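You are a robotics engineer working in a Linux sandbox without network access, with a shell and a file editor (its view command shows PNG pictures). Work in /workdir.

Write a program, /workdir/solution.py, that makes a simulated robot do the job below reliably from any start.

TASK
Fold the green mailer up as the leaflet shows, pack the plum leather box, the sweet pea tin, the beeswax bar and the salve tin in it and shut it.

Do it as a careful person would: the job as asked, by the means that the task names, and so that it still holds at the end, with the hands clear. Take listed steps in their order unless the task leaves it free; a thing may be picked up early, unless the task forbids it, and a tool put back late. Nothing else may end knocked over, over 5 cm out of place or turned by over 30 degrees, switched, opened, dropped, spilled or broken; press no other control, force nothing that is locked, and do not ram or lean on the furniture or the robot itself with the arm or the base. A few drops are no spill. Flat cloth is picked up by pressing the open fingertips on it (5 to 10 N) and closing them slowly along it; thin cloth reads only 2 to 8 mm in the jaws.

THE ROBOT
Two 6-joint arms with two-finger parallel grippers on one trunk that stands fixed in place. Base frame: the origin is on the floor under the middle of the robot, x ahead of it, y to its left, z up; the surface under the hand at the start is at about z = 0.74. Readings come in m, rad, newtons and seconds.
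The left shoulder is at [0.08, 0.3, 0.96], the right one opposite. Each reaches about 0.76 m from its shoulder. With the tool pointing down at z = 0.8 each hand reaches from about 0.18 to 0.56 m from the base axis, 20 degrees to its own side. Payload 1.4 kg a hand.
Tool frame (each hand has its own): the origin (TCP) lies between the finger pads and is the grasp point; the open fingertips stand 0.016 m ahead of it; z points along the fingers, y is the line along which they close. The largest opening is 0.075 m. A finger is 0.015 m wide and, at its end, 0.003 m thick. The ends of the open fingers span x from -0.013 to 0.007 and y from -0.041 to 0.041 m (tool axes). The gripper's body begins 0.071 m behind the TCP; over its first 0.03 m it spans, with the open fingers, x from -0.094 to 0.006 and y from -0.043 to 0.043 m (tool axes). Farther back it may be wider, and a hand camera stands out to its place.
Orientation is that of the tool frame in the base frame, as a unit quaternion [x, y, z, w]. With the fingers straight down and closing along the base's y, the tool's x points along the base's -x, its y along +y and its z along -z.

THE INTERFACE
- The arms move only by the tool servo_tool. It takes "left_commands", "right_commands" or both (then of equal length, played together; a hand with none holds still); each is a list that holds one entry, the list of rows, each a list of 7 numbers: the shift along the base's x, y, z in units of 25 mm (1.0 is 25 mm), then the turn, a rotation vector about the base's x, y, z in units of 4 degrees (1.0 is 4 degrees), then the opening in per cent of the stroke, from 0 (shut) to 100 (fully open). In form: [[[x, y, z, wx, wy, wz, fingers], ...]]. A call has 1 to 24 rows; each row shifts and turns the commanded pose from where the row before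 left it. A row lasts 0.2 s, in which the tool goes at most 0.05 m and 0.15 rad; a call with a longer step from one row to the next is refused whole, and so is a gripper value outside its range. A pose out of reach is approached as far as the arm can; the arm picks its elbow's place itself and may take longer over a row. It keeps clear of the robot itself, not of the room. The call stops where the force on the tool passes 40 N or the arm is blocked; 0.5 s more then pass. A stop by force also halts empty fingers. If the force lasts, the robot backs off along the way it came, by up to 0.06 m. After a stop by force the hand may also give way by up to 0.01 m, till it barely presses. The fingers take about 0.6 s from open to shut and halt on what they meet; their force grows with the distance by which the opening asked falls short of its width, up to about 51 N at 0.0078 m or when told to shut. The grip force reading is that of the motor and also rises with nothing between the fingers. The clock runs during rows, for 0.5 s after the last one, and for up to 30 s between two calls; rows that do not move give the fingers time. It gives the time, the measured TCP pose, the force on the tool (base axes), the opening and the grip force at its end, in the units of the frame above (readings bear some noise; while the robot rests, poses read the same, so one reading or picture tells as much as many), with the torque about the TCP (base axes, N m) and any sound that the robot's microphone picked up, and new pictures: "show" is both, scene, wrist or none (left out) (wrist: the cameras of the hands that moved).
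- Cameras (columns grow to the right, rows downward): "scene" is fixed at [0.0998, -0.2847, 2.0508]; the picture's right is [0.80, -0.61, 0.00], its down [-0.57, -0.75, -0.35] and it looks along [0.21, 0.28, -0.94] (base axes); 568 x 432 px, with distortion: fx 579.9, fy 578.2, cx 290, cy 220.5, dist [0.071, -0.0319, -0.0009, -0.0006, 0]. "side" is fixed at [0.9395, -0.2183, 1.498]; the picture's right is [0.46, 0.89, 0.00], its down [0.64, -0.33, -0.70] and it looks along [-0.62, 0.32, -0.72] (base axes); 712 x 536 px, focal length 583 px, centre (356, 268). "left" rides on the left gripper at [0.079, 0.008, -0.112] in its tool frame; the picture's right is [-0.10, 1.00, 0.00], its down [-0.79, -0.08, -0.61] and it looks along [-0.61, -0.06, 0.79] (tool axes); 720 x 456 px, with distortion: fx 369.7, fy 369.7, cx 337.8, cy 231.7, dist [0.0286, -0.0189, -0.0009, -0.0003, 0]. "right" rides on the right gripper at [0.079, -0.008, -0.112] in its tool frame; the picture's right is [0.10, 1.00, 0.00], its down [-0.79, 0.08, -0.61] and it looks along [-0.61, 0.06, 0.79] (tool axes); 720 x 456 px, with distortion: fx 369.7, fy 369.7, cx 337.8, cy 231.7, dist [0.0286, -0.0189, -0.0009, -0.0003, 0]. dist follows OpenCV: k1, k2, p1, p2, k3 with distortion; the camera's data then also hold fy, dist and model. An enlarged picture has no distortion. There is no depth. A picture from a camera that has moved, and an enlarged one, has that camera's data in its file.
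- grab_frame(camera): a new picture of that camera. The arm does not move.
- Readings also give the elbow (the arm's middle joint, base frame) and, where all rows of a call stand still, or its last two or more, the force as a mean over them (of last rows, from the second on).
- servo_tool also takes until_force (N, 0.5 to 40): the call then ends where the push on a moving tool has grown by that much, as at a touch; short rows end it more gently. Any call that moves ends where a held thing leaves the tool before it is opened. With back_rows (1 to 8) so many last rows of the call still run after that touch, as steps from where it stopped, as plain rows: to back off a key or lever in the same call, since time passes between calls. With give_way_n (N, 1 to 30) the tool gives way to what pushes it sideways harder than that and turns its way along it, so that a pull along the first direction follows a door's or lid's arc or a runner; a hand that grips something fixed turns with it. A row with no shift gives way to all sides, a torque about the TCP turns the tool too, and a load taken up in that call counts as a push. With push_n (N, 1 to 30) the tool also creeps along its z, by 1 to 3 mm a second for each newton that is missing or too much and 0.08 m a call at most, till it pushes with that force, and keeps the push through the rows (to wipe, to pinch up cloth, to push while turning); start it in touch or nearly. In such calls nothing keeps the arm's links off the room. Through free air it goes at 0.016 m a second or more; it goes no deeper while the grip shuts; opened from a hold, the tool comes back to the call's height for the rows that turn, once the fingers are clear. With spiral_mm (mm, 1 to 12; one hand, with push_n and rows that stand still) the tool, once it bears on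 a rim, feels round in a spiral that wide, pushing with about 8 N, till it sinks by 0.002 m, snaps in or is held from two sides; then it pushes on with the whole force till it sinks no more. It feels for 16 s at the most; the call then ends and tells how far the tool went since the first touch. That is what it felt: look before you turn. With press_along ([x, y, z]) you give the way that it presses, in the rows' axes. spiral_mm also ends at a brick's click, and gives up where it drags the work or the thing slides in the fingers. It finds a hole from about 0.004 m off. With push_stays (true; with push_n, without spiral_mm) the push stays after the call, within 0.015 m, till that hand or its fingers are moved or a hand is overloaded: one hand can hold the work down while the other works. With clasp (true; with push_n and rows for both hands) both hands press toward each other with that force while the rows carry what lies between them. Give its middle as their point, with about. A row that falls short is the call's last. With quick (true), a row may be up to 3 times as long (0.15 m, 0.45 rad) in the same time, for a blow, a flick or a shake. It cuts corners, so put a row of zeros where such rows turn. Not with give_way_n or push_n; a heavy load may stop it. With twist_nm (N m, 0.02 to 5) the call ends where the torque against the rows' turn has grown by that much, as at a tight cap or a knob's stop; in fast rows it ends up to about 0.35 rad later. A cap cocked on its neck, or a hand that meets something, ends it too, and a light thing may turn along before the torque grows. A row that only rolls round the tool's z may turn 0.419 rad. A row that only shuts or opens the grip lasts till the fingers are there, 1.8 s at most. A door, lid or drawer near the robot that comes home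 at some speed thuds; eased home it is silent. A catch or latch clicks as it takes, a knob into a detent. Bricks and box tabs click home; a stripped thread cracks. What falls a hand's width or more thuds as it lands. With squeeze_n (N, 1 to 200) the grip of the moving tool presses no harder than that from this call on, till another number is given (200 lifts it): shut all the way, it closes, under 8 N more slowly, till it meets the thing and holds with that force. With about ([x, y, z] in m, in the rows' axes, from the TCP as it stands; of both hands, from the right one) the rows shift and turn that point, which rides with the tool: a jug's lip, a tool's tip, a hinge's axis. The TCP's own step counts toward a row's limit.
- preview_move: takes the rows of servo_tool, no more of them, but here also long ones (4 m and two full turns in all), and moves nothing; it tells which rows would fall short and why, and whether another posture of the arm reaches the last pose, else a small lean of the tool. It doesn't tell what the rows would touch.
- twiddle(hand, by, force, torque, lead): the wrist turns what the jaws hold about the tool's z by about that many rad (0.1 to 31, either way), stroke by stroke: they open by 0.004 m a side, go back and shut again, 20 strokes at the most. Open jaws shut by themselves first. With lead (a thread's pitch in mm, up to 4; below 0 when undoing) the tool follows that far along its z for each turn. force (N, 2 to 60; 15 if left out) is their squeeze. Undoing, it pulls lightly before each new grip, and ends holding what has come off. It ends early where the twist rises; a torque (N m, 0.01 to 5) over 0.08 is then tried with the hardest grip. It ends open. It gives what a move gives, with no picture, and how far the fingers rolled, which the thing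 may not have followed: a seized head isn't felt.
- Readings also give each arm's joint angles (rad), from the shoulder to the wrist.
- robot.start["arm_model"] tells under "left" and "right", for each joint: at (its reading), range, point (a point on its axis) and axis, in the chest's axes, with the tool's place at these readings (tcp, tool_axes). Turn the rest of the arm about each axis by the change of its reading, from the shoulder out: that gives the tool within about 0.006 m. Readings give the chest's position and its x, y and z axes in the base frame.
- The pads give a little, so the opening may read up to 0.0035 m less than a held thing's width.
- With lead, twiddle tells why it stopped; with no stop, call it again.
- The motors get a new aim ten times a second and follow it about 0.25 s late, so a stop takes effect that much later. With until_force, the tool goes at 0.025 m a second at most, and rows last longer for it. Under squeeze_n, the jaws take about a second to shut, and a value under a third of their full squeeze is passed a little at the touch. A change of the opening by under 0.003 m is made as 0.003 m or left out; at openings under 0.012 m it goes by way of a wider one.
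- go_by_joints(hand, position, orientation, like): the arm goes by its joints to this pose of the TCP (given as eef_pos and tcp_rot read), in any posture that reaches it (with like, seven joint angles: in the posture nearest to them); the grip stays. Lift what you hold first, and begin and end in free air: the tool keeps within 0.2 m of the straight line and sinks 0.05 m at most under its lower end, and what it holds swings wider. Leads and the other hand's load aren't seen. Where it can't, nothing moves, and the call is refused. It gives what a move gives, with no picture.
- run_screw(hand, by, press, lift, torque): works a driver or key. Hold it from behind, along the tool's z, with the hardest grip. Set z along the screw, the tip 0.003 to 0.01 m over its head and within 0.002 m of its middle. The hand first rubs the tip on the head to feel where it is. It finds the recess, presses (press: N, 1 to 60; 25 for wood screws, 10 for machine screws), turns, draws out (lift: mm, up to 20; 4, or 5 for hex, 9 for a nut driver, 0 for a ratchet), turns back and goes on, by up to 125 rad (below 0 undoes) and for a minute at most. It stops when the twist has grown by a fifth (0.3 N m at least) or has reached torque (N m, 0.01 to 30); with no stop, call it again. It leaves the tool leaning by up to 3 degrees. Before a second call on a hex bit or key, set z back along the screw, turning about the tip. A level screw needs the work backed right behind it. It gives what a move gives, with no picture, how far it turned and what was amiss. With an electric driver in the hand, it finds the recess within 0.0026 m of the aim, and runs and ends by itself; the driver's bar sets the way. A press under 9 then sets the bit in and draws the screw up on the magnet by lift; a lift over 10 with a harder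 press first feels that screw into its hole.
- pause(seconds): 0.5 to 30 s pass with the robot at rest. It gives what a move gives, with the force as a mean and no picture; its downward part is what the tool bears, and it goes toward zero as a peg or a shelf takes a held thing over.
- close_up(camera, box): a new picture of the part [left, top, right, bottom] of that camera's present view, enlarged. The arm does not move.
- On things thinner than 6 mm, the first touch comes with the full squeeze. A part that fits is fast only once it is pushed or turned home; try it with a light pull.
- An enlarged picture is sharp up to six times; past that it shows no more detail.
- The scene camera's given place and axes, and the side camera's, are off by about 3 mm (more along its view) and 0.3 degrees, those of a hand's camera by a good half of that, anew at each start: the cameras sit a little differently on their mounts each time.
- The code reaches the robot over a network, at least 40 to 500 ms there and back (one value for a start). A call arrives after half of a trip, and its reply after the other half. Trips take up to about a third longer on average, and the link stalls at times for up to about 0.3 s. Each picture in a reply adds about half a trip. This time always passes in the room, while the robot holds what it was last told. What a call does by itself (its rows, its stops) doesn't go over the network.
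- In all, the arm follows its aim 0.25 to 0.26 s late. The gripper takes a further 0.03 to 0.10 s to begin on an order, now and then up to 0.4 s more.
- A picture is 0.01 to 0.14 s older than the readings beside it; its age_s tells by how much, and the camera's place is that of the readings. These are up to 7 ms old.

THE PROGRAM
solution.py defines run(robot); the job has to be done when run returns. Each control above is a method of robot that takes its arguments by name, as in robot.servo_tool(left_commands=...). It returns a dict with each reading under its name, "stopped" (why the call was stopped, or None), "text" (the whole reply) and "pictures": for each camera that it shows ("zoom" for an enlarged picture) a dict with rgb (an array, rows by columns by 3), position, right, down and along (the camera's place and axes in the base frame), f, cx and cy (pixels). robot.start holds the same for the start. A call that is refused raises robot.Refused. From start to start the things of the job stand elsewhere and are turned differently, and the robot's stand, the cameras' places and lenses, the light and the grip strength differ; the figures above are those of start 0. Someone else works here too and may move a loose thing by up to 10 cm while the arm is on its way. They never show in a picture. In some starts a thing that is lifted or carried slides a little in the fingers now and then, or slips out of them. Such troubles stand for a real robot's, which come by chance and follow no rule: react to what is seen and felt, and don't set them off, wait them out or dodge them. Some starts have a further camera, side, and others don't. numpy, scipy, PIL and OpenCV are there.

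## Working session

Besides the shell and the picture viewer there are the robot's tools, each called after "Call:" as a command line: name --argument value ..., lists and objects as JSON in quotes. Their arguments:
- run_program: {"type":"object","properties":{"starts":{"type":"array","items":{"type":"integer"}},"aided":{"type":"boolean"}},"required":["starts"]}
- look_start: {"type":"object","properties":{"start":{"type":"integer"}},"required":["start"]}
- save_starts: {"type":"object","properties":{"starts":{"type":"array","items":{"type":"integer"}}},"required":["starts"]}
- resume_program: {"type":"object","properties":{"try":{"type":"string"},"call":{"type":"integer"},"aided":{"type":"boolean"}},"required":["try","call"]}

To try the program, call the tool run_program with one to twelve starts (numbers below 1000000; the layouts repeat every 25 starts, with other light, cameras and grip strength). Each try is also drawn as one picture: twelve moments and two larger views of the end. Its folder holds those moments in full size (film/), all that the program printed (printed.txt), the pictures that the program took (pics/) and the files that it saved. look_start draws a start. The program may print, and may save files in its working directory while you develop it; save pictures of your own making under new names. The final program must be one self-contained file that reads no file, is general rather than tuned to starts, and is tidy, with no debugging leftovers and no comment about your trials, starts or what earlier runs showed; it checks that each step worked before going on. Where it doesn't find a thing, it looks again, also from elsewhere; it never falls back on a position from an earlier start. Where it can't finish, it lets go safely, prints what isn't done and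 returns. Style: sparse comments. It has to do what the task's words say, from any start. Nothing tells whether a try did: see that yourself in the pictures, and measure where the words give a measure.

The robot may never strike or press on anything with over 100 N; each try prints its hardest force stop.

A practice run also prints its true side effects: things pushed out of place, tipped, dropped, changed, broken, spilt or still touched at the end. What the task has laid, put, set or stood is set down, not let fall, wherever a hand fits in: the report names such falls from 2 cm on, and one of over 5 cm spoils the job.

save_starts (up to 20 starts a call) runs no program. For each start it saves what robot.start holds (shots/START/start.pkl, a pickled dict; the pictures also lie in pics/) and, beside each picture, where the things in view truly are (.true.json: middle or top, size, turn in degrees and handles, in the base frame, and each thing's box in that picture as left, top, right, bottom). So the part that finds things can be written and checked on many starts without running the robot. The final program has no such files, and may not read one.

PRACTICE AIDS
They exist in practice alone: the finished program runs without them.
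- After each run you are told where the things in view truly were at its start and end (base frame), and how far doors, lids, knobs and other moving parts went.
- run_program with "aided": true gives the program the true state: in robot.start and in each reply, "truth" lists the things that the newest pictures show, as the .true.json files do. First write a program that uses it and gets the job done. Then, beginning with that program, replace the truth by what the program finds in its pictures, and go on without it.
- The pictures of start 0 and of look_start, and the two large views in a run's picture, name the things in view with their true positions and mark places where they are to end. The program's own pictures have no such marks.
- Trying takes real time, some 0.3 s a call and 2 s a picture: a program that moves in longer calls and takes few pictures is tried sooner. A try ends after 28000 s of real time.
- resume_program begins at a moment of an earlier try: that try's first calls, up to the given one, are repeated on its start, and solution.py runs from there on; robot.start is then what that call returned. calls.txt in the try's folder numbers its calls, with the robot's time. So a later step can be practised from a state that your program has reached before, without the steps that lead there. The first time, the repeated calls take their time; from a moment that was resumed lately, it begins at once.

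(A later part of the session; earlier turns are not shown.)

```bash
cd /workdir; cat src/e_motion.py src/f_sight.py src/x_base.py
```

```text
FLEX, BACKLASH = mm(1.3, 1.3, 1.3, 9, 14, 10), mm(2.7, 0.7, 0, 2.2, 1.8, 1.8)
FRICTION, FRICTION_RISE = mm(6.3, 9.5, 1, 9, 9, 9), mm(1.5, 1.6, 3.5, 6, 9, 6)
WRIST_LAG = np.array([0, 0, 0, 0.8, 0.8, 0.8])


def loads(hand, q, push, contact=TIP):
    """Torque on each joint from the arm's weight and from the fingertips' push."""
    T, points, axes = joint_frames(hand, q)
    masses = ((1.4, points[1:3].mean(0), 2), (1.0, points[2:4].mean(0), 3), (0.45, points[4], 4), (0.9, apply(T, (-0.03, 0, -0.09)), 6))
    weight = sum(9.81 * mass * np.cross(centre - points, axes)[:, 2] * (np.arange(6) < joints) for mass, centre, joints in masses)
    return weight - give(hand, q, push, contact) * STIFFNESS


def slack(load, way):
    """How far each link stands from where its motor reads."""
    return FLEX * load + BACKLASH * np.clip(4 * load - way * np.maximum(1 - np.abs(4 * load), 0), -1, 1)


class Aim:
    """A wanted true tool pose, with the jaws' opening and the force that the fingertips are to exert."""

    def __init__(self, T, gap=None, push=(0, 0, 0), rows=0.01):
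        self.T, self.gap, self.push, self.rows = T, gap, np.array(push, float), rows


class Arm:
    """Turns wanted poses into commands that allow for the joints' offsets, friction and softness."""

    contact = TIP

    def __init__(self, hand, reading, belief):
        self.hand, self.belief = hand, belief
        self.read(reading)
        self.restart(STROKE)

    def read(self, reading):
        self.q = np.delete(reading[self.hand + '_joint angles'], 2)
        self.gap = reading[self.hand + '_finger_gap']
        self.force = np.array(reading[self.hand + '_ft_force'])

    def restart(self, gap):
        self.way, self.trim, self.push = np.zeros(6), np.zeros(6), np.zeros(3)
        self.wanted, self.path = self.q, self.links
        self.sent, self.aim = joint_frames(self.hand, self.q)[0], Aim(self.T, gap)

    @property
    def links(self):
        return self.q + slack(loads(self.hand, self.q, self.push, self.contact), self.way)

    @property
    def T(self):
        return self.belief.tool(self.hand, self.links)

    def command(self, aim):
        """The joint angles that are wanted, and those to be asked for."""
        q = self.belief.joints(self.hand, aim.T)
        moved, load = q - self.path, loads(self.hand, q, aim.push, self.contact)
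        self.way = np.clip(self.way + moved / 0.002, -1, 1)
        self.trim = self.trim * np.exp(-np.abs(moved) / 0.03)
        self.path, self.wanted, self.aim, self.push = q, q - slack(load, self.way), aim, aim.push
        return q, self.wanted + self.way * (FRICTION + FRICTION_RISE * np.abs(load)) + self.trim + give(self.hand, q, aim.push, self.contact)

    def correct(self):
        """Lean on each joint that has stuck short of its place."""
        miss = self.wanted - self.q
        off = np.abs(miss) > np.array([1.5, 1.5, 1.5, 3, 3, 8]) / 1000
        turned = off & (np.sign(miss) != self.way)
        self.trim = np.where(turned, 0, self.trim + off * np.clip(miss, -0.012, 0.012))
        self.way = np.where(off, np.sign(miss), self.way)

    def follow(self, aims):
        """The poses to ask for, with a lead for the wrist, which lags behind the other joints."""
        first = self.path
        path, asked = (np.array(part) for part in zip(*map(self.command, aims)))
        path = np.vstack([first, path, path[-1]])
        asked += WRIST_LAG * (path[2:] - path[:-2]) / 2
        return joint_frames(self.hand, np.clip(asked, Q_MIN + 0.01, Q_MAX - 0.01))[0]

    def rows_to(self, T, gap, n):
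        rows, self.sent = [row(self.sent, T, gap, n)] * n, T
        return rows


def row(A, B, gap, parts=1):
    shift, turn = (B[:3, 3] - A[:3, 3]) / 0.025, deg(rotvec(B[:3, :3] @ A[:3, :3].T)) / 4
    return [float(v) for v in (*shift / parts, *turn / parts, np.clip(100 * gap / STROKE, 0, 100))]


def spread(last, path, step, turn):
    """One aim a row along a list of aims, at an even pace."""
    aims = [last]
    for aim in path:
        aims.append(Aim(aim.T, aims[-1].gap if aim.gap is None else aim.gap, aim.push, aim.rows))
    lengths = [max(d / step, a / turn, np.linalg.norm(A.push - B.push) / 8, B.rows)
               for A, B in zip(aims, aims[1:]) for d, a in [distance(A.T, B.T)]]
    marks = np.r_[0, np.cumsum(lengths)]

    def at(share):
        k = min(np.searchsorted(marks, share * marks[-1] - 1e-9), len(lengths))
        A, B, t = aims[k - 1], aims[k], (share * marks[-1] - marks[k - 1]) / lengths[k - 1]
        return Aim(between(A.T, B.T, t), A.gap + t * (B.gap - A.gap), A.push + t * (B.push - A.push))

    return marks[-1], at


class Rig:
    def __init__(self, robot):
        self.robot, self.belief, self.clicks = robot, Belief(), 0
        self.arms = {hand: Arm(hand, robot.start, self.belief) for hand in HANDS}

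    def call(self, control, **arguments):
        reply = getattr(self.robot, control)(**arguments)
        self.clicks += ''.join(re.findall('heard:.*', reply['text'])).count('click')
        if 'left_joint angles' in reply:
            for arm in self.arms.values():
                arm.read(reply)
        return reply

    def move(self, paths, step=0.025, turn=0.11, rest=0, carrying=False, **options):
        """Take the hands together along their lists of aims."""
        saved = {hand: dict(vars(arm)) for hand, arm in self.arms.items()}
        paths = {hand: spread(self.arms[hand].aim, path, step, turn) for hand, path in paths.items()}
        count = int(np.ceil(max(length for length, _ in paths.values())))
        aims = {hand: [at(min(k / count, 1)) for k in range(1, count + rest + 2)] for hand, (_, at) in paths.items()}
        asked = {hand: self.arms[hand].follow(aims[hand]) for hand in paths}
        rows, sent, gaps = self.cut_up(asked, {hand: [aim.gap for aim in aims[hand]] for hand in paths})
        if not self.allowed(sent, saved):
            for hand, arm in self.arms.items():
                vars(arm).update(saved[hand])
            raise Failure('the arms would come too near each other')
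        done = 0
        while done < len(sent['left']):
            reply = self.call('servo_tool', **{hand + '_commands': [r[done:done + 24]] for hand, r in rows.items()}, **options)
            if not carrying and 'left the tool' in (reply['stopped'] or ''):
                done = min(done + int(re.search(r'\d+', reply['stopped'])[0]), len(sent['left']) - 1)
                for hand in paths:
                    self.arms[hand].sent = joint_frames(hand, self.arms[hand].q)[0]
                rows, sent, gaps = self.cut_up({hand: sent[hand][done:] for hand in paths}, {hand: gaps[hand][done:] for hand in paths})
                done = 0
            elif reply['stopped'] or 'out of reach' in reply['text']:
                for hand in paths:
                    self.realign(hand, reply['stopped'])
                raise Stopped(f"a hand was held up ({reply['stopped'] or 'out of reach'})")
            else:
                done += 24

    def cut_up(self, asked, gaps):
        """Rows that are short enough, with the poses and openings that they lead to."""
        rows, sent, openings = {hand: [] for hand in asked}, {hand: [] for hand in HANDS}, {hand: [] for hand in asked}
        for k in range(max(map(len, asked.values()))):
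            n = int(np.ceil(max(max(d / 0.049, a / 0.148, 1) for hand in asked for d, a in [distance(self.arms[hand].sent, asked[hand][k])])))
            for hand in asked:
                rows[hand] += self.arms[hand].rows_to(asked[hand][k], gaps[hand][k], n)
                openings[hand] += [gaps[hand][k]] * n
            for hand, arm in self.arms.items():
                sent[hand] += [arm.sent] * n
        return rows, {hand: np.array(poses) for hand, poses in sent.items()}, openings

    def allowed(self, sent, saved):
        """Where the way is tight, ask the robot whether it would follow it."""
        balls = {hand: body(hand, solve_joints(hand, poses), self.arms[hand].aim.gap, COARSE) for hand, poses in sent.items()}
        room = apart(*balls.values())
        for X, radii in balls.values():
            room = np.minimum(room, stand_room(X, radii))
        tight = [k for k in np.argsort(room)[:8] if room[k] < 0.012]
        if not tight:
            return True
        rows = {}
        for hand, poses in sent.items():
            picked = [saved[hand]['sent'], *poses[sorted({*tight, *range(0, max(tight), len(poses) // 15 + 1)})]]
            rows[hand + '_commands'] = [[row(A, B, self.arms[hand].aim.gap) for A, B in zip(picked, picked[1:])]]
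        return 'fall short' not in self.call('preview_move', **rows)['text']

    def realign(self, hand, stopped):
        arm = self.arms[hand]
        T = joint_frames(hand, arm.q)[0]
        if not stopped:
            with suppress(self.robot.Refused):
                self.call('go_by_joints', hand=hand, position=T[:3, 3].tolist(),
                          orientation=Rot.from_matrix(T[:3, :3]).as_quat().tolist())
        arm.restart(arm.aim.gap)
        arm.sent = T

    def settle(self, hands, within=0.002, tries=2):
        for _ in range(tries):
            late = [hand for hand in hands if distance(self.arms[hand].T, self.arms[hand].aim.T)[0] > within]
            if not late:
                return
            for hand in late:
                self.arms[hand].correct()
            self.move({hand: [self.arms[hand].aim] for hand in late})


class Sight(Rig):
    """Keeps the belief up to date from pictures."""

    def __init__(self, robot):
        super().__init__(robot)
        self.things, self.packed, self.cargo, self.fixed, self.tables, self.dropped = {}, {}, {}, {}, {}, set()
        self.home, self.edge, self.bounds, self.tries = None, None, mm(245, 275, 440), Counter()

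    def view(self, camera, picture):
        view = View(camera, picture, self.arms.get(camera))
        self.belief.aim(view)
        balls = [body(hand, arm.links + self.belief[hand + ' joints'], arm.gap, FINE) for hand, arm in self.arms.items()]
        view.hide([(apply(self.belief.trunk, X[0]), radii) for X, radii in balls], list(self.things.values()))
        view.balance(self.tables.get(camera, TABLE_COLOUR))
        self.tables[camera] = view.table
        return view

    def grab(self, camera):
        return self.view(camera, self.call('grab_frame', camera=camera)['pictures'][camera])

    def zoom(self, camera, points):
        """An enlarged view of these points by a fixed camera."""
        whole = self.fixed[camera]
        uv, size = whole.project(points), np.array(whole.shape[::-1])
        half = np.clip((np.ptp(uv, axis=0) / size).max() + 0.06, 0.17, 1) * size / 2
        middle = np.clip((uv.min(0) + uv.max(0)) / 2, half, size - half)
        box = [int(v) for v in (*(middle - half), *(middle + half))]
        return self.view(camera, self.call('close_up', camera=camera, box=box)['pictures']['zoom'])

    def outline(self):
        return np.concatenate([apply(T, PANELS[name].spots[::6]) for name, T in self.belief.poses().items()])

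    def look(self, cameras=None, folds=()):
        """Refit the mailer to new pictures, after a search over the angles of the folds named; returns the pictures and how many edges fit."""
        views = [self.grab(camera) if camera in HANDS else self.zoom(camera, self.outline())
                 for camera in cameras or (*self.fixed, *HANDS)]
        tally = self.belief.refit(views, folds)
        for name, T in self.packed.items():
            self.things[name] = self.belief.M @ T, ITEMS[name].half
        return views, sum(tally.values())

    def glance(self, hand):
        """Look from one hand, or with all cameras if that doesn't show the mailer as expected."""
        saved = self.belief.x.copy(), self.belief.P.copy()
        if poor(self.look([hand])[1]):
            self.belief.x, self.belief.P = saved
            self.look()

    def review(self, fold=None, *loose):
        """Look at what a stroke has done to this fold and may have done to others."""
        self.belief.loosen('place', (0.002, 0.002, 0.015))
        for name in loose:
            self.belief.loosen(name, rad(4))
        self.look(folds=[fold] if fold else [])

    def zooms(self, middle, span):
        return (self.zoom(camera, middle + CORNERS * (*np.broadcast_to(span, 2), 0.01)) for camera in self.fixed)

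    def sighting(self, name, view, around, span):
        """The likeness and the pose of what looks most like an item, away from the others."""
        taken = [box for other, box in self.things.items() if other != name]
        return max((ITEMS[name].locate(view, around, span, flipped, taken) for flipped in {False, name in self.dropped}), key=lambda found: found[0])

    def record(self, name, T):
        """Note where an item is; it counts as packed if it lies in the box and leaves room for the wings and the tuck."""
        self.things[name] = T, ITEMS[name].half
        self.packed.pop(name, None)
        x, y, _ = apply(inv(self.belief.M) @ T, ITEMS[name].rim).T
        if self.belief.locked and x.min() > -0.062 and x.max() < 0.07 and np.abs(y).max() < 0.097:
            self.packed[name] = inv(self.belief.M) @ T

    def spot(self, name, views, around, span, least):
        """Note an item's place from the first of these views that shows it."""
        for view in views:
            score, T = self.sighting(name, view, around, span)
            log('   spot', name, view.camera, round(float(score), 2), self.item_error(name, T))
            if score > least:
                self.record(name, T)
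                return True
        return False


import pickle, os, time, traceback
np.set_printoptions(suppress=True, precision=3, linewidth=200)
LOG = open('log.txt', 'w')
def log(*a):
    print(*a, file=LOG, flush=True)
SHORT = lambda k: k.replace('left ', 'L').replace('right ', 'R').replace(' wall', '').replace('wall ', '').replace('lid wing', 'wing').replace('front ear', 'fe').replace('back ear', 'be').replace('lid tuck', 'tuck').replace(' flap', '')
LONG = {SHORT(n): n for n in FOLDS}
ITEM_NAMES = ('plum leather box', 'sweet pea tin', 'beeswax bar', 'salve tin')
def tool(down, across):
    z = unit(down); x = unit(np.asarray(across, float) - z * (z @ across))
    return np.c_[x, np.cross(z, x), z]
class _P(pickle.Pickler):
    def persistent_id(s, o):
        if isinstance(o, type) and globals().get(o.__name__) is o: return o.__name__
class _U(pickle.Unpickler):
    def persistent_load(s, n): return globals()[n]
class X(Job):
    cheat = False; fresh = (); limit = 950
    def __init__(s, robot):
        s.n = 0; s.fing = {}; s.ang = {}; s.data = []; s.t = 0; s.trueM = None; s.true = {}; s.seen = set()
        super().__init__(robot)
        s.note(robot.start); log('wall clock', time.strftime('%X'))
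    def note(s, r):
        for t in r.get('truth') or []:
            s.true[t['name']] = t
            if 'now' in t and t['name'].startswith('green'): s.ang[SHORT(t['name'][13:])] = t['now']; s.seen.add(SHORT(t['name'][13:]))
            if t['name'] == 'green mailer': s.trueM = pose(rot(EZ, rad(t['yaw'] + 90)), t['centre'][:2] + [.74]); s.tilt = t['tilt']; s.truez = t['centre'][2]
    def true_things(s):
        for n in ITEM_NAMES:
            if n in s.true: t = s.true[n]; s.things[n] = pose(rot(EZ, rad(t['yaw'])), t['centre']), np.array(t['size']) / 2
    def show_truth(s, tag, belief=True):
        if s.trueM is None:
            log('  ', tag, s.n, f'{s.t:.0f}s', s.belief['place'], ' '.join(f'{SHORT(k)}:{v:.0f}' for k, v in s.belief.angles.items() if abs(v) > .6)); return
        b = s.belief.angles
        log('  ', tag, s.n, f'{s.t:.0f}s', 'dM', (apply(inv(s.M), s.trueM[:3, 3])[:2] * 1000).round(1).tolist(), round(deg(rotvec(s.trueM[:3, :3] @ s.M[:3, :3].T))[2], 1), f'tilt{s.tilt}' if s.tilt else '',
            ' '.join(f"{k}:{v:.0f}{'' if k in s.seen else '?'}" + (f'({b[LONG[k]]:.0f})' if k in LONG and abs(b[LONG[k]] - v) > 1.5 else '') for k, v in sorted(s.ang.items()) if abs(v) > .6 or k in LONG and abs(b[LONG[k]]) > 1.5))
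        s.fresh, s.seen = s.seen, set()
    def adopt(s):
        s.belief.set('place', (*s.trueM[:2, 3], heading(s.trueM)), [1e-3, 1e-3, .01])
        for k, v in s.ang.items():
            if k in LONG and (k in s.fresh or not s.cheat): s.belief.set(LONG[k], rad(v), .01)
    def look(s, cameras=None, folds=()):
        views, count = super().look(cameras, folds)
        s.show_truth('LOOK ' + str(count.astype(int).tolist()))
        return views, count
    def item_error(s, name, T):
        t = s.true.get(name)
        if not t: return (T[:2, 3] * 1000).round().tolist()
        return ((T[:3, 3] - t['centre']) * 1000).round().astype(int).tolist() + [round((deg(heading(T)) - t['yaw'] + 90) % 180 - 90)]
    def announce(s, what):
        s.k = getattr(s, 'k', 0) + 1
        log('STEP', s.k, what, s.tries[what], 'place', s.belief['place'] * (1, 1, 57.3), s.holding, s.grip)
        s.tries[what] -= 1; s.checkpoint(f'{s.k:02d}'); s.tries[what] += 1
        if s.t > s.limit: raise SystemExit
    def trouble(s, failure):
        log('TROUBLE', repr(failure), traceback.format_exc()[-500:] if not isinstance(failure, Failure) else '')
    def recover(s, failure):
        try: super().recover(failure)
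        except Exception as e: log('TROUBLE in recover', traceback.format_exc()[-500:]); raise
    def report(s):
        if s.trueM is None: return
        s.zoom('side' if 'side' in s.fixed else 'scene', s.outline()); s.show_truth('MID')
        for h, a in s.arms.items():
            if np.abs(a.aim.push).max() > .5 and a.aim.push[2] > -10:
                d = solve_joints(h, a.sent) - a.q
                fr = FRICTION + FRICTION_RISE * np.abs(loads(h, a.q, a.push)); tau = STIFFNESS * (d - a.way * fr); J = np.array([give(h, a.q, e) * STIFFNESS for e in np.eye(3)]); w = 1 / (STIFFNESS * fr)
                F = np.linalg.lstsq(J.T * w[:, None], tau * w, rcond=None)[0]
                log('      force', h, (F @ s.M[:3, :3]).round(1), 'ff', (a.aim.push @ s.M[:3, :3]).round(1))
    M = property(lambda s: s.belief.M)
    def checkpoint(s, name):
        d = dict(s.__dict__); d.pop('robot'); d['data'] = []
        _P(open(f'ck_{name}.pkl', 'wb')).dump(d); log('CHECKPOINT', name, s.n, f't={s.t}', time.strftime('%X'), f'cpu {time.process_time():.0f}')
    @classmethod
    def restore(c, robot, f):
        s = c.__new__(c); s.__dict__.update(_U(open('/workdir/runs/' + f, 'rb')).load()); s.robot = robot; s.n0 = s.n
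        for k, v in dict(cargo={}, clicks=0, home=s.M, bounds=mm(280, 280, 440)).items(): s.__dict__.setdefault(k, v)
        s.belief.__dict__.setdefault('locked', set())
        return s
    def rewind(s, run, n):
        s.n = n; s.note(s.robot.start)
        for h, a in s.arms.items():
            a.read(s.robot.start)
            D = [d for d in pickle.load(open(f'/workdir/runs/{run}/data.pkl', 'rb')) if d['h'] == h and d['n'] <= n]
            if D:
                d = D[-1]; a.restart(d['rows'][-1][6] * STROKE / 100); a.way, a.push = d['way'], d['push']; a.path = a.links
                a.aim = Aim(a.T, a.aim.gap, a.push); a.sent = joint_frames(h, d['cmd'])[0]
    def call(s, control, **k):
        before = {h: a.q.copy() for h, a in s.arms.items()}
        s.n += 1
        r = super().call(control, **k); s.t = r.get('time', s.t); s.note(r)
        if control == 'servo_tool':
            extra = [l[:150] for l in r['text'].split('\n') if not l.startswith(('time', 'left_', 'right_', 'chest', 'left joints', 'right joints', 'truth', 'stopped')) and l]
            log(s.n, f'{s.t:.0f}s', *[f"{h[0]} {s.tip(h).round().astype(int).tolist()} e{((a.T[:3,3]-a.aim.T[:3,3])@s.M[:3,:3]*1000).round(0).astype(int).tolist()} F{a.force.round().astype(int).tolist()} g{a.gap*1000:.0f}" for h, a in s.arms.items() if h + '_commands' in k], (r['stopped'] or '')[:90], extra or '')
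            for h, a in s.arms.items():
                if h + '_commands' in k:
                    s.data.append(dict(n=s.n, h=h, q=a.q, before=before[h], cmd=solve_joints(h, a.sent), wanted=a.wanted, way=a.way, push=a.aim.push, rows=k[h + '_commands'][0], F=a.force))
            pickle.dump(s.data, open('data.pkl', 'wb'))
        return r
    def tip(s, h):
        return (apply(inv(s.M) @ s.arms[h].T, (0, s.fing.get(h, 0) * s.arms[h].gap / 2, .016)) * 1000).round(1)
    def at(s, p, R, f=0, gap=.075, push=(0, 0, 0)):
        a = Aim(s.M @ pose(R, np.array(p) / 1000 - R @ np.array([0, f * gap / 2, .016])), gap, s.M[:3, :3] @ push); a.f = f
        return a
    def go(s, left=None, right=None, settle=False, **k):
        P = {h: v if isinstance(v, list) else [v] for h, v in (('left', left), ('right', right)) if v is not None}
        for h, v in P.items():
            for a in v:
                s.fing[h] = getattr(a, 'f', 0)
                if joint_room(solve_joints(h, a.T)) < .02: log('   TIGHT', h, solve_joints(h, a.T))
        r = s.move(P, **k)
        if settle: s.settle(P)
        return r
def guard(f):
    def run(robot):
        try: f(robot)
        except (Exception, SystemExit):
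            log(traceback.format_exc()[-900:])
        log('END', time.strftime('%X'), f'cpu {time.process_time():.0f}')
    return run
```

```bash
cd /workdir; sed -n 282,336p src/g_work.py; grep -v "^   spot\|^   seek" runs/042_start22/log.txt | cut -c1-230 | sed -n 1,110p
```

```text
    def plan_across(self, hand, way, finger, keys, places, leans, touched, supports=('floor',), signs=(1, -1)):
        """The best stroke through the keys by the outer (1) or the inner (-1) finger.

        Places along the crease and pairs of first and last sideways leans come with what each costs."""
        M, first = self.belief.M, keys[0]
        out, along = M[:3, :3] @ way, M[:3, :3] @ np.cross(EZ, way)
        keys = [Key(first.state, first.tip + offset, first.tilt, first.gap, (0, 0)) for offset in ((0.011, 0.035), (0.011, 0))] + keys
        shares = np.clip((np.array([max(key.state.values()) + sum(key.state.values()) for key in keys]) - 50) / 90, 0, 1)
        strokes, wish = [], []
        for (place, dislike), sign, (start, end, strain) in product(places, signs, leans):
            strokes.append([])
            wish.append(dislike + strain)
            for key, share in zip(keys, shares):
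                lean = start + share * (end - start)
                R = rot(along, rad(key.tilt)) @ rot(out, rad(lean)) @ facing(-EZ, sign * along)
                tip = TIP + (0.006 * np.clip(-sign * lean / 4, -1, 1) * (1 - share), finger * sign * key.gap / 2, 0)
                strokes[-1].append(by_tip(R, M[:3, 3] + key.tip[0] * out + place * along + key.tip[1] * EZ, tip))
        pushes = [key.push[0] * out + key.push[1] * EZ for key in keys]
        stations = [Station(self.room(hand, key.state, touched * (k > 1)), key.gap, push) for k, (key, push) in enumerate(zip(keys, pushes))]
        best, worst = choose(hand, np.array(strokes), stations, wish)
        log('   across', hand, round(worst), round(wish[best], 1), str(list(product(places, signs, leans))[best]).replace('np.float64', ''))
        if worst < TIGHT:
            entry, *path = (Aim(T, key.gap, push) for T, key, push in zip(strokes[best], keys, pushes))
            return self.held(worst + wish[best], hand, entry, path, [key.state for key in keys[1:]], supports)

    def meet(self, plan):
        """Set a finger against the edge; returns the rest of the stroke, moved to where the edge was felt."""
        hand, (beside, edge, *arc) = plan.hand, self.begin(plan)
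        out = unit(beside.T[:3, 3] - edge.T[:3, 3])
        down = -2 * EZ * (apply(beside.T, TIP)[2] < TABLE_Z + 0.006)
        self.move({hand: [Aim(shifted(beside.T, 0.008 * EZ))]}, 0.012)
        self.settle([hand], 0.004)
        self.touch({hand: [Aim(beside.T, push=down)]})
        if not down.any():
            return [edge, *arc]
        self.move({hand: [Aim(edge.T, push=0.75 * down), Aim(edge.T, push=edge.push + down / 2)]}, 0.005)
        miss = self.arms[hand].T[:3, 3] - edge.T[:3, 3]
        log('   miss', (miss @ self.belief.M[:3, :3] * 1000).round(1))
        if abs(miss @ out) < 0.011:
            return [Aim(shifted(aim.T, miss), aim.gap, aim.push) for aim in arc]

    def leave(self, hand, out):
        T = self.arms[hand].aim.T
        self.move({hand: [Aim(shifted(T, d * out + h * EZ)) for d, h in ((0.003, 0), (0.014, 0.012), (0.014, 0.03))]}, 0.015)

    def plan_pry(self, hand, wall):
        ear, way = f'{hand} {wall} ear', SIDE[hand] * EY
        keys = self.edge_keys(ear, ear, 0.1666 * way, way, 1, steps(0, 44, 9), ((0, 44), (5, 4.4)), ([0], [0]), ([0], [5]), ([0], [50]))
        places = [(SIDE[hand] * PANELS[wall].axis[1] * x, 0) for x in mm(88, 96, 104)]
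        return self.plan_across(hand, way, 1, keys, places, [(a, a, (a / 3) ** 2) for a in range(-12, 13, 4)], [ear], ('floor', wall))

    def pry(self, plan):
        """Lift a flat panel by the friction of a finger pad against its edge."""
        arc = self.meet(plan)
wall clock 07:24:49
STEP 1 find the mailer 1 place [0. 0. 0.] None None
CHECKPOINT 01 0 t=0 07:24:49 cpu 1
1 6s l [48, 169, 82] e[-2, 0, -2] F[-7, 4, 0] g70 r [41, -171, 82] e[-2, 0, -2] F[-4, -3, -1] g70  
   LOOK [337, 313] 3 6s dM [-3.3, -2.8] -0.3  
4 13s l [-62, 141, 113] e[-2, 0, -1] F[3, -3, -1] g70 r [-42, -166, 114] e[0, 0, 0] F[4, 2, 0] g70  
   LOOK [429, 404] 6 13s dM [-3.5, -1.8] -0.3  
7 18s l [21, 137, 62] e[-2, 3, -3] F[-6, 2, 0] g70 r [17, -135, 62] e[-1, -1, -3] F[-5, -1, 1] g70  
   LOOK [513, 410] 9 18s dM [-3.3, -1.1] -0.3  
STEP 2 start the back wall 1 place [ 0.383 -0.006  1.31 ] None None
CHECKPOINT 02 9 t=18.3 07:26:09 cpu 11
   hoist right back 65 0 (-1, 0)
   across right 0 0.0 (((0.088), 0), -1, (0, 0, 0.0))
   plan right 0 0 4.2 [100.  64.  19.]
10 32s l [99, 65, 31] e[-1, 1, -2] F[-10, 3, 1] g70 r [87, -154, 36] e[-1, -1, -1] F[-7, -1, 1] g50  
11 33s l [96, 67, 7] e[-3, 3, -5] F[1, -1, 2] g70  
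12 36s l [98, 65, 5] e[-2, 1, 3] F[-2, 2, 23] g70  
   LOOK [119, 112] 13 36s dM [-3.3, -1.1] -0.5  
14 39s r [86, -154, 7] e[-2, -2, -3] F[0, 0, 1] g50  
15 40s r [86, -154, 8] e[-2, -1, -2] F[-1, -1, -3] g50  
16 42s r [87, -153, 0] e[-1, -1, -2] F[0, 0, 7] g50  
17 44s r [84, -142, -1] e[-3, 0, -3] F[-7, -8, 1] g51  
   miss [-3.4  0.2 -2.8]
18 46s r [85, -124, 45] e[1, 1, 2] F[-2, -4, 0] g50  
   MID 19 46s dM [-3.3, -1.1] -0.5  Rbe:45(0)
      force right [ 0.   4.4 -2.1] ff [-0.   4.4 -1.3]
20 49s r [85, -138, 74] e[0, 1, 2] F[-1, 0, -2] g50  
   LOOK [835, 791] 24 49s dM [-3.0, -1.7] -0.3  Rbe:20
   hoist right back 65 0 (-1, 0)
25 55s l [102, 64, 33] e[2, 1, 0] F[3, 0, -2] g70  
26 60s l [-67, 308, 174] e[-1, 1, 0] F[3, -2, 0] g40 r [99, -133, 41] e[-1, 0, -3] F[1, 0, 2] g74  
   LOOK [153, 122] 27 60s dM [-3.1, -1.6] -0.4  Rbe:20
28 62s r [98, -134, 23] e[-2, -1, -3] F[0, -1, 2] g74  
29 64s r [97, -134, 22] e[-3, -1, -3] F[7, 3, -1] g74  
30 65s r [99, -133, 26] e[-1, 0, 1] F[1, 0, -2] g74  
31 66s r [96, -135, 5] e[-3, -2, -5] F[1, 0, 0] g74  
32 68s r [98, -134, 1] e[-2, -1, -3] F[-1, 0, 4] g74  
33 71s r [97, -135, 0] e[-3, -2, -4] F[0, -1, 5] g60  
34 76s r [95, -137, 19] e[-9, -1, -2] F[-2, 0, 4] g60  
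35 78s r [97, -137, 18] e[-6, -1, -3] F[-5, -3, 6] g60  
   MID 36 78s dM [-1.1, -3.7] -0.4  Rbe:19(20) back:31(0) front:1
      force right [ 1.4 -0.  -1.2] ff [ 0.   0.  -1.3]
37 80s r [97, -137, 17] e[-6, -1, -3] F[-4, -1, 4] g60  
38 81s r [103, -136, 21] e[0, 0, 1] F[-3, 0, 3] g75  
39 83s r [72, -138, 69] e[-1, -1, -1] F[4, 1, -2] g75  
   LOOK [1004, 883] 43 83s dM [-3.3, -1.6] 0.5  Rbe:18 back:21 front:1
STEP 3 fold the back wall 1 place [ 0.386 -0.007  1.547] None None
CHECKPOINT 03 43 t=83.2 07:30:54 cpu 17
   plan left 22 0 53.6 [ -22. -194.   18.]
   plan right 19 0 53.6 [-22. 194.  18.]
   plan left 9 0 53.6 [ -22. -194.   18.]
44 101s l [164, 160, 34] e[-1, 1, -3] F[-8, -2, 2] g0 r [-27, -192, 31] e[-2, 0, -2] F[-6, 0, 1] g69  
45 102s r [-26, -192, 10] e[-1, 0, -2] F[-1, 1, 2] g69  
46 105s r [-24, -190, 5] e[1, 2, 2] F[-2, 0, 22] g69  
   LOOK [133, 124] 47 105s dM [-3.8, -1.7] 0.6  Rbe:18 back:21? front:1?
48 108s l [178, 129, 22] e[1, 1, -3] F[-10, 0, 2] g0  
49 114s l [5, 77, 25] e[-14, 7, -6] F[-6, 2, 1] g0  
50 116s l [11, 83, 11] e[-9, 12, -20] F[-4, 1, 18] g0  
   MID 51 116s dM [-3.8, -1.7] 0.6  Lbe:-1 Linner:-1 Louter:1 Ltop:-1 Rbe:18 Rfe:1 back:16(21) front:1?
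52 121s l [111, 129, 107] e[-3, 4, -4] F[7, 2, -2] g0  
   LOOK [952, 817] 56 121s dM [-3.4, -1.6] 0.5  Lbe:-1 Linner:-1 Louter:1 Ltop:-1 Lwing:1 Rbe:18 Rfe:1 back:16? front:1? tuck:-0?(35)
STEP 4 fold the back wall 2 place [ 0.386 -0.007  1.522] right None
CHECKPOINT 04 56 t=120.7 07:33:29 cpu 28
   plan left 31 0 49.6 [ -22. -194.   18.]
   plan right 27 0 53.6 [-22. 194.  18.]
   plan left 22 0 49.6 [ -22. -194.   18.]
   plan right 27 0 53.6 [-22. 194.  18.]
57 141s l [180, 155, 18] e[-1, 1, -2] F[-9, -2, 3] g0  
   LOOK [137, 75] 58 141s dM [-4.0, -2.3] 0.5  Lbe:-1 Linner:-1? Louter:1 Ltop:-1 Lwing:1 Rbe:18 Rfe:1 back:16? front:1? tuck:-0?(35)
59 144s l [178, 129, 8] e[-2, 1, -2] F[2, 0, 2] g0  
60 150s l [9, 75, 73] e[-10, 7, 41] F[-8, 2, 1] g0  
61 152s l [13, 81, 11] e[-7, 10, -19] F[4, 0, 18] g0  
   MID 62 152s dM [-4.0, -2.3] -0.5  Lbe:-1 Lwing:1 Rbe:18 back:16 front:1? tuck:-0?(35)
63 157s l [114, 128, 102] e[-4, 1, -5] F[8, 2, -3] g0  
   LOOK [960, 846] 67 157s dM [-3.5, -1.6] -0.5  Lbe:-1 Lwing:1 Rbe:18 back:16? front:1? lid:-1? tuck:-0?(41)
STEP 5 fold the back wall 3 place [ 0.386 -0.007  1.51 ] right None
CHECKPOINT 05 67 t=157.1 07:36:34 cpu 43
   plan left 29 0 49.6 [ -22. -194.   18.]
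   plan right 30 0 53.6 [-22. 194.  18.]
   plan left 25 0 49.6 [ -22. -194.   18.]
   plan right 31 0 53.6 [-22. 194.  18.]
68 177s l [181, 153, 17] e[0, -1, -1] F[-2, 1, 2] g0  
   LOOK [131, 69] 69 177s dM [-3.8, -2.2] -0.5  Lbe:-1 Lwing:1 Rbe:18 back:16? front:1? lid:-1 tuck:-0?(41)
   LOOK [894, 805] 73 177s dM [-3.3, -1.6] -0.5  Lbe:-1 Lwing:1 Rbe:18 back:16? front:1? lid:-1
74 184s l [174, 128, 2] e[-6, 0, -5] F[-2, 1, 2] g0  
75 190s l [12, 75, 57] e[-7, 7, 25] F[-7, 2, 1] g0  
76 192s l [13, 80, 11] e[-7, 9, -20] F[-5, 2, 18] g0  
   MID 77 192s dM [-3.3, -1.6] -0.5  Lbe:-1 Linner:1 Ltop:1 Lwing:1 Rbe:18 back:17 front:1? lid:-1
78 198s l [121, 120, 112] e[-4, 0, -6] F[2, 0, -2] g0  
   LOOK [966, 834] 82 198s dM [-3.5, -1.7] -0.5  Lbe:-1 Linner:1? Ltop:1 Lwing:1 Rbe:18 back:17? front:1? lid:-1 tuck:-0?(35)
STEP 6 fold the back wall 4 place [ 0.386 -0.007  1.489] right None
CHECKPOINT 06 82 t=198.0 07:40:19 cpu 59
   plan left 20 0 49.7 [ -22. -194.   18.]
83 212s l [195, 168, 33] e[-2, 1, -1] F[-10, -2, 3] g0  
   LOOK [123, 60] 84 212s dM [-3.3, -1.8] -0.6  Lbe:-1 Linner:1 Ltop:1 Lwing:1 Rbe:18 back:17? front:1? lid:-1 tuck:-0?(34)
   LOOK [989, 891] 88 212s dM [-3.4, -1.5] -0.5  Lbe:-1 Linner:1 Ltop:1 Lwing:1 Rbe:18 back:17? front:1? lid:-1
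89 220s l [192, 130, 13] e[-4, 2, -4] F[3, 1, -3] g0  
90 226s l [14, 84, 113] e[-6, 18, 80] F[7, 0, -2] g0  
91 229s l [12, 81, 11] e[-8, 10, -20] F[2, 0, 18] g0  
   MID 92 229s dM [-3.4, -1.5] -0.5  Lbe:-1 Louter:1 Lwing:1 Rbe:18 Rfe:1 back:17 front:1? lid:-1
93 234s l [129, 132, 113] e[-2, 2, -5] F[-8, -2, 2] g0  
   LOOK [973, 850] 97 234s dM [-3.4, -1.7] -0.5  Lbe:-1 Louter:1 Lwing:1 Rbe:18 Rfe:1 back:17? front:1? lid:-1
STEP 7 fold the back wall 5 place [ 0.386 -0.007  1.481] right None
CHECKPOINT 07 97 t=234.1 07:43:41 cpu 69
   plan left 19 0 49.7 [ -22. -194.   18.]
98 247s l [194, 167, 31] e[-3, 0, -1] F[-8, -2, 3] g0  
   LOOK [121, 109] 99 247s dM [-3.4, -1.8] -0.4  Lbe:-1 Louter:1? Lwing:1 Rbe:18 Rfe:1 back:17? front:1? lid:-1
100 251s l [191, 130, 13] e[-5, 2, -4] F[9, 2, -4] g0  
101 256s l [14, 83, 113] e[-5, 17, 79] F[8, -1, -1] g0  
102 259s l [11, 80, 11] e[-9, 9, -20] F[6, -1, 18] g0  
```

```bash
cd /workdir; ls runs/042_start22 runs/042_start22/film runs/042_start22/pics | head -120; cat src/b_model.py; grep -n "" runs/042_start22/calls.txt | sed -n 40,60p | cut -c1-200
```

```text
runs/042_start22:
calls.txt
ck_01.pkl
ck_02.pkl
ck_03.pkl
ck_04.pkl
ck_05.pkl
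ck_06.pkl
ck_07.pkl
ck_end.pkl
data.pkl
film
film.png
log.txt
pics
printed.txt
solution.py

runs/042_start22/film:
00_0s.png
01_18s.png
02_37s.png
03_55s.png
04_68s.png
05_101s.png
06_114s.png
07_150s.png
08_177s.png
09_211s.png
10_247s.png
11_280s.png

runs/042_start22/pics:
000_left.json
000_left.png
000_right.json
000_right.png
000_scene.json
000_scene.png
000_side.json
000_side.png
003_left.json
003_left.png
004_right.json
004_right.png
007_left.json
007_left.png
008_right.json
008_right.png
011_left.json
011_left.png
012_right.json
012_right.png
017_right.json
017_right.png
025_zoom.json
025_zoom.png
028_zoom.json
028_zoom.png
029_zoom.json
029_zoom.png
030_left.json
030_left.png
031_right.json
031_right.png
035_right.json
035_right.png
047_zoom.json
047_zoom.png
052_zoom.json
052_zoom.png
053_zoom.json
053_zoom.png
054_left.json
054_left.png
055_right.json
055_right.png
060_left.json
060_left.png
066_zoom.json
066_zoom.png
069_zoom.json
069_zoom.png
070_zoom.json
070_zoom.png
071_left.json
071_left.png
072_right.json
072_right.png
075_left.json
075_left.png
080_zoom.json
080_zoom.png
082_zoom.json
082_zoom.png
083_zoom.json
083_zoom.png
085_left.json
085_left.png
086_right.json
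086_right.png
089_left.json
089_left.png
090_zoom.json
090_zoom.png
091_zoom.json
091_zoom.png
092_left.json
092_left.png
093_right.json
093_right.png
098_zoom.json
098_zoom.png
100_zoom.json
100_zoom.png
101_zoom.json
101_zoom.png
102_left.json
102_left.png
103_right.json


# The blank, in its own frame: origin under the middle of the floor, x toward the lid, y to the left.
CARD = 0.0028


class Panel:
    def __init__(self, parent, point, axis, outline, holes=()):
        self.parent, self.axis, self.point = parent, np.array(axis, float), mm(*point, 500 * CARD)
        self.rings = [np.array(ring, float) / 1000 for ring in (outline, *holes)]
        self.length = np.ptp(self.rings[0] @ self.axis[:2])
        hull = cv2.convexHull(np.array(outline, np.float32))[:, 0] / 1000
        sides = np.roll(hull, -1, 0) - hull
        self.walls = np.c_[sides[:, 1], -sides[:, 0]] / np.linalg.norm(sides, axis=1)[:, None]
        self.limits = (self.walls * hull).sum(1)
        spots, normals = [], []
        for k, ring in enumerate(self.rings):
            ahead = np.roll(ring, -1, 0)
            sense = np.sign((ring[:, 0] * ahead[:, 1] - ring[:, 1] * ahead[:, 0]).sum()) * (-1 if k else 1)
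            for a, b in zip(ring, ahead):
                n = int(round(np.linalg.norm(b - a) / 0.005))
                for t in (np.arange(n) + 0.5) / max(n, 1):
                    spots.append([*(a + t * (b - a)), 0])
                    normals.append(sense * unit([b[1] - a[1], a[0] - b[0], 0]))
        self.spots, self.normals = np.array(spots), np.array(normals)
        self.corners = np.r_[np.c_[hull, 0 * hull[:, 0]], self.spots[::5]] + CARD / 2 * EZ

    def beyond(self, flat):
        return (self.walls @ flat.T - self.limits[:, None]).max(0)


def make_panels():
    def both(half):
        return half + [(x, -y) for x, y in half[::-1]]

    def wide(half):
        return half + [(-x, y) for x, y in half[::-1]]

    slots = [[(a * 21.5, b * 98.8), (a * 49, b * 98.8), (a * 49, b * 104), (a * 21.5, b * 104)]
             for a in (1, -1) for b in (1, -1)]
    panels = {
        'floor': Panel(None, (0, 0), EZ, both([(-66.5, 108.2), (66.5, 108.2)]), slots),
        'front': Panel('floor', (-66.5, 0), EY, both(
            [(-123.3, 2), (-124.8, 5.6), (-128.4, 9.5), (-134, 11.3), (-134, 105), (-66.5, 105)])),
        'back': Panel('floor', (66.5, 0), -EY, both([(66.5, 105), (134.2, 105)])),
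        'lid': Panel('back', (134.2, 0), -EY, both([(134.2, 97.5), (263.5, 97.5)])),
        'tuck': Panel('lid', (263.5, 0), -EY, both(
            [(263.5, 91.8), (302, 91.8), (311, 90.3), (317.7, 86.5), (323.3, 78.8), (325, 70)]))}
    ear = [(70, 104.8), (70, 162.5), (73.5, 166.6), (116, 166.6), (129, 142.5), (131.3, 104.8)]
    for hand, s in SIDE.items():
        for name, parent, at, outline in (
                ('front ear', 'front', 104.8, [(-x, y) for x, y in ear]),
                ('back ear', 'back', 104.8, ear),
                ('outer', 'floor', 108.2, wide([(68, 108.2), (68, 176.3)])),
                ('top', hand + ' outer', 176.3, wide([(64, 176.3), (64, 183.1)])),
                ('inner', hand + ' top', 183.1, wide([(62.8, 183.1), (60.5, 248.3)])),
                ('wing', 'lid', 96, [(137, 96), (139, 106.5), (143, 115), (151, 126), (162.3, 136.3),
                                     (191.8, 155.2), (235.8, 155.2), (257.6, 96)])):
            panels[f'{hand} {name}'] = Panel(parent, (0, s * at), s * EX, [(x, s * y) for x, y in outline])
    for name, panel in panels.items():
        outside = (panel.spots + 0.0007 * panel.normals)[:, :2]
        panel.cut = np.all([other.beyond(outside) > 0 for other in panels.values() if other is not panel], 0)
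        panel.chain = [] if panel.parent is None else panels[panel.parent].chain + [name]
    return panels


PANELS = make_panels()
FOLDS = [name for name in PANELS if name != 'floor']


def panel_poses(M, angles):
    """Pose of each panel, from the floor's pose and the fold angles in degrees."""
    poses = {'floor': M}
    for name in FOLDS:
        panel = PANELS[name]
        poses[name] = poses[panel.parent] @ hinge(panel.point, panel.axis, rad(angles.get(name, 0)))
    return poses


def first_hit(eye, targets, poses, skip=None):
    """How far along each ray (1 at its target) the first panel lies."""
    nearest = np.full(len(targets), np.inf)
    for name, T in poses.items():
        if name != skip:
            start = (eye - T[:3, 3]) @ T[:3, :3]
            rays = (targets - eye) @ T[:3, :3]
            t = (np.clip(start[2], 0, CARD) - start[2]) / (rays[:, 2] + 1e-12)
            hit = (t > 0) & (PANELS[name].beyond(start[:2] + t[:, None] * rays[:, :2]) < 0)
            nearest[hit] = np.minimum(nearest[hit], t[hit])
    return nearest
40:40 83.8 s close_up
41:41 84.4 s close_up
42:42 85.1 s grab_frame
43:43 85.8 s grab_frame
44:44 100.7 s servo_tool
45:45 102.3 s servo_tool
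46:46 105.2 s servo_tool
47:47 105.7 s grab_frame
48:48 108.3 s servo_tool
49:49 114.1 s servo_tool
50:50 115.7 s servo_tool
51:51 116.2 s close_up
52:52 120.7 s servo_tool
53:53 121.2 s close_up
54:54 121.9 s close_up
55:55 122.6 s grab_frame
56:56 123.3 s grab_frame
57:57 141.2 s servo_tool
58:58 141.6 s grab_frame
59:59 144.0 s servo_tool
60:60 149.8 s servo_tool
```

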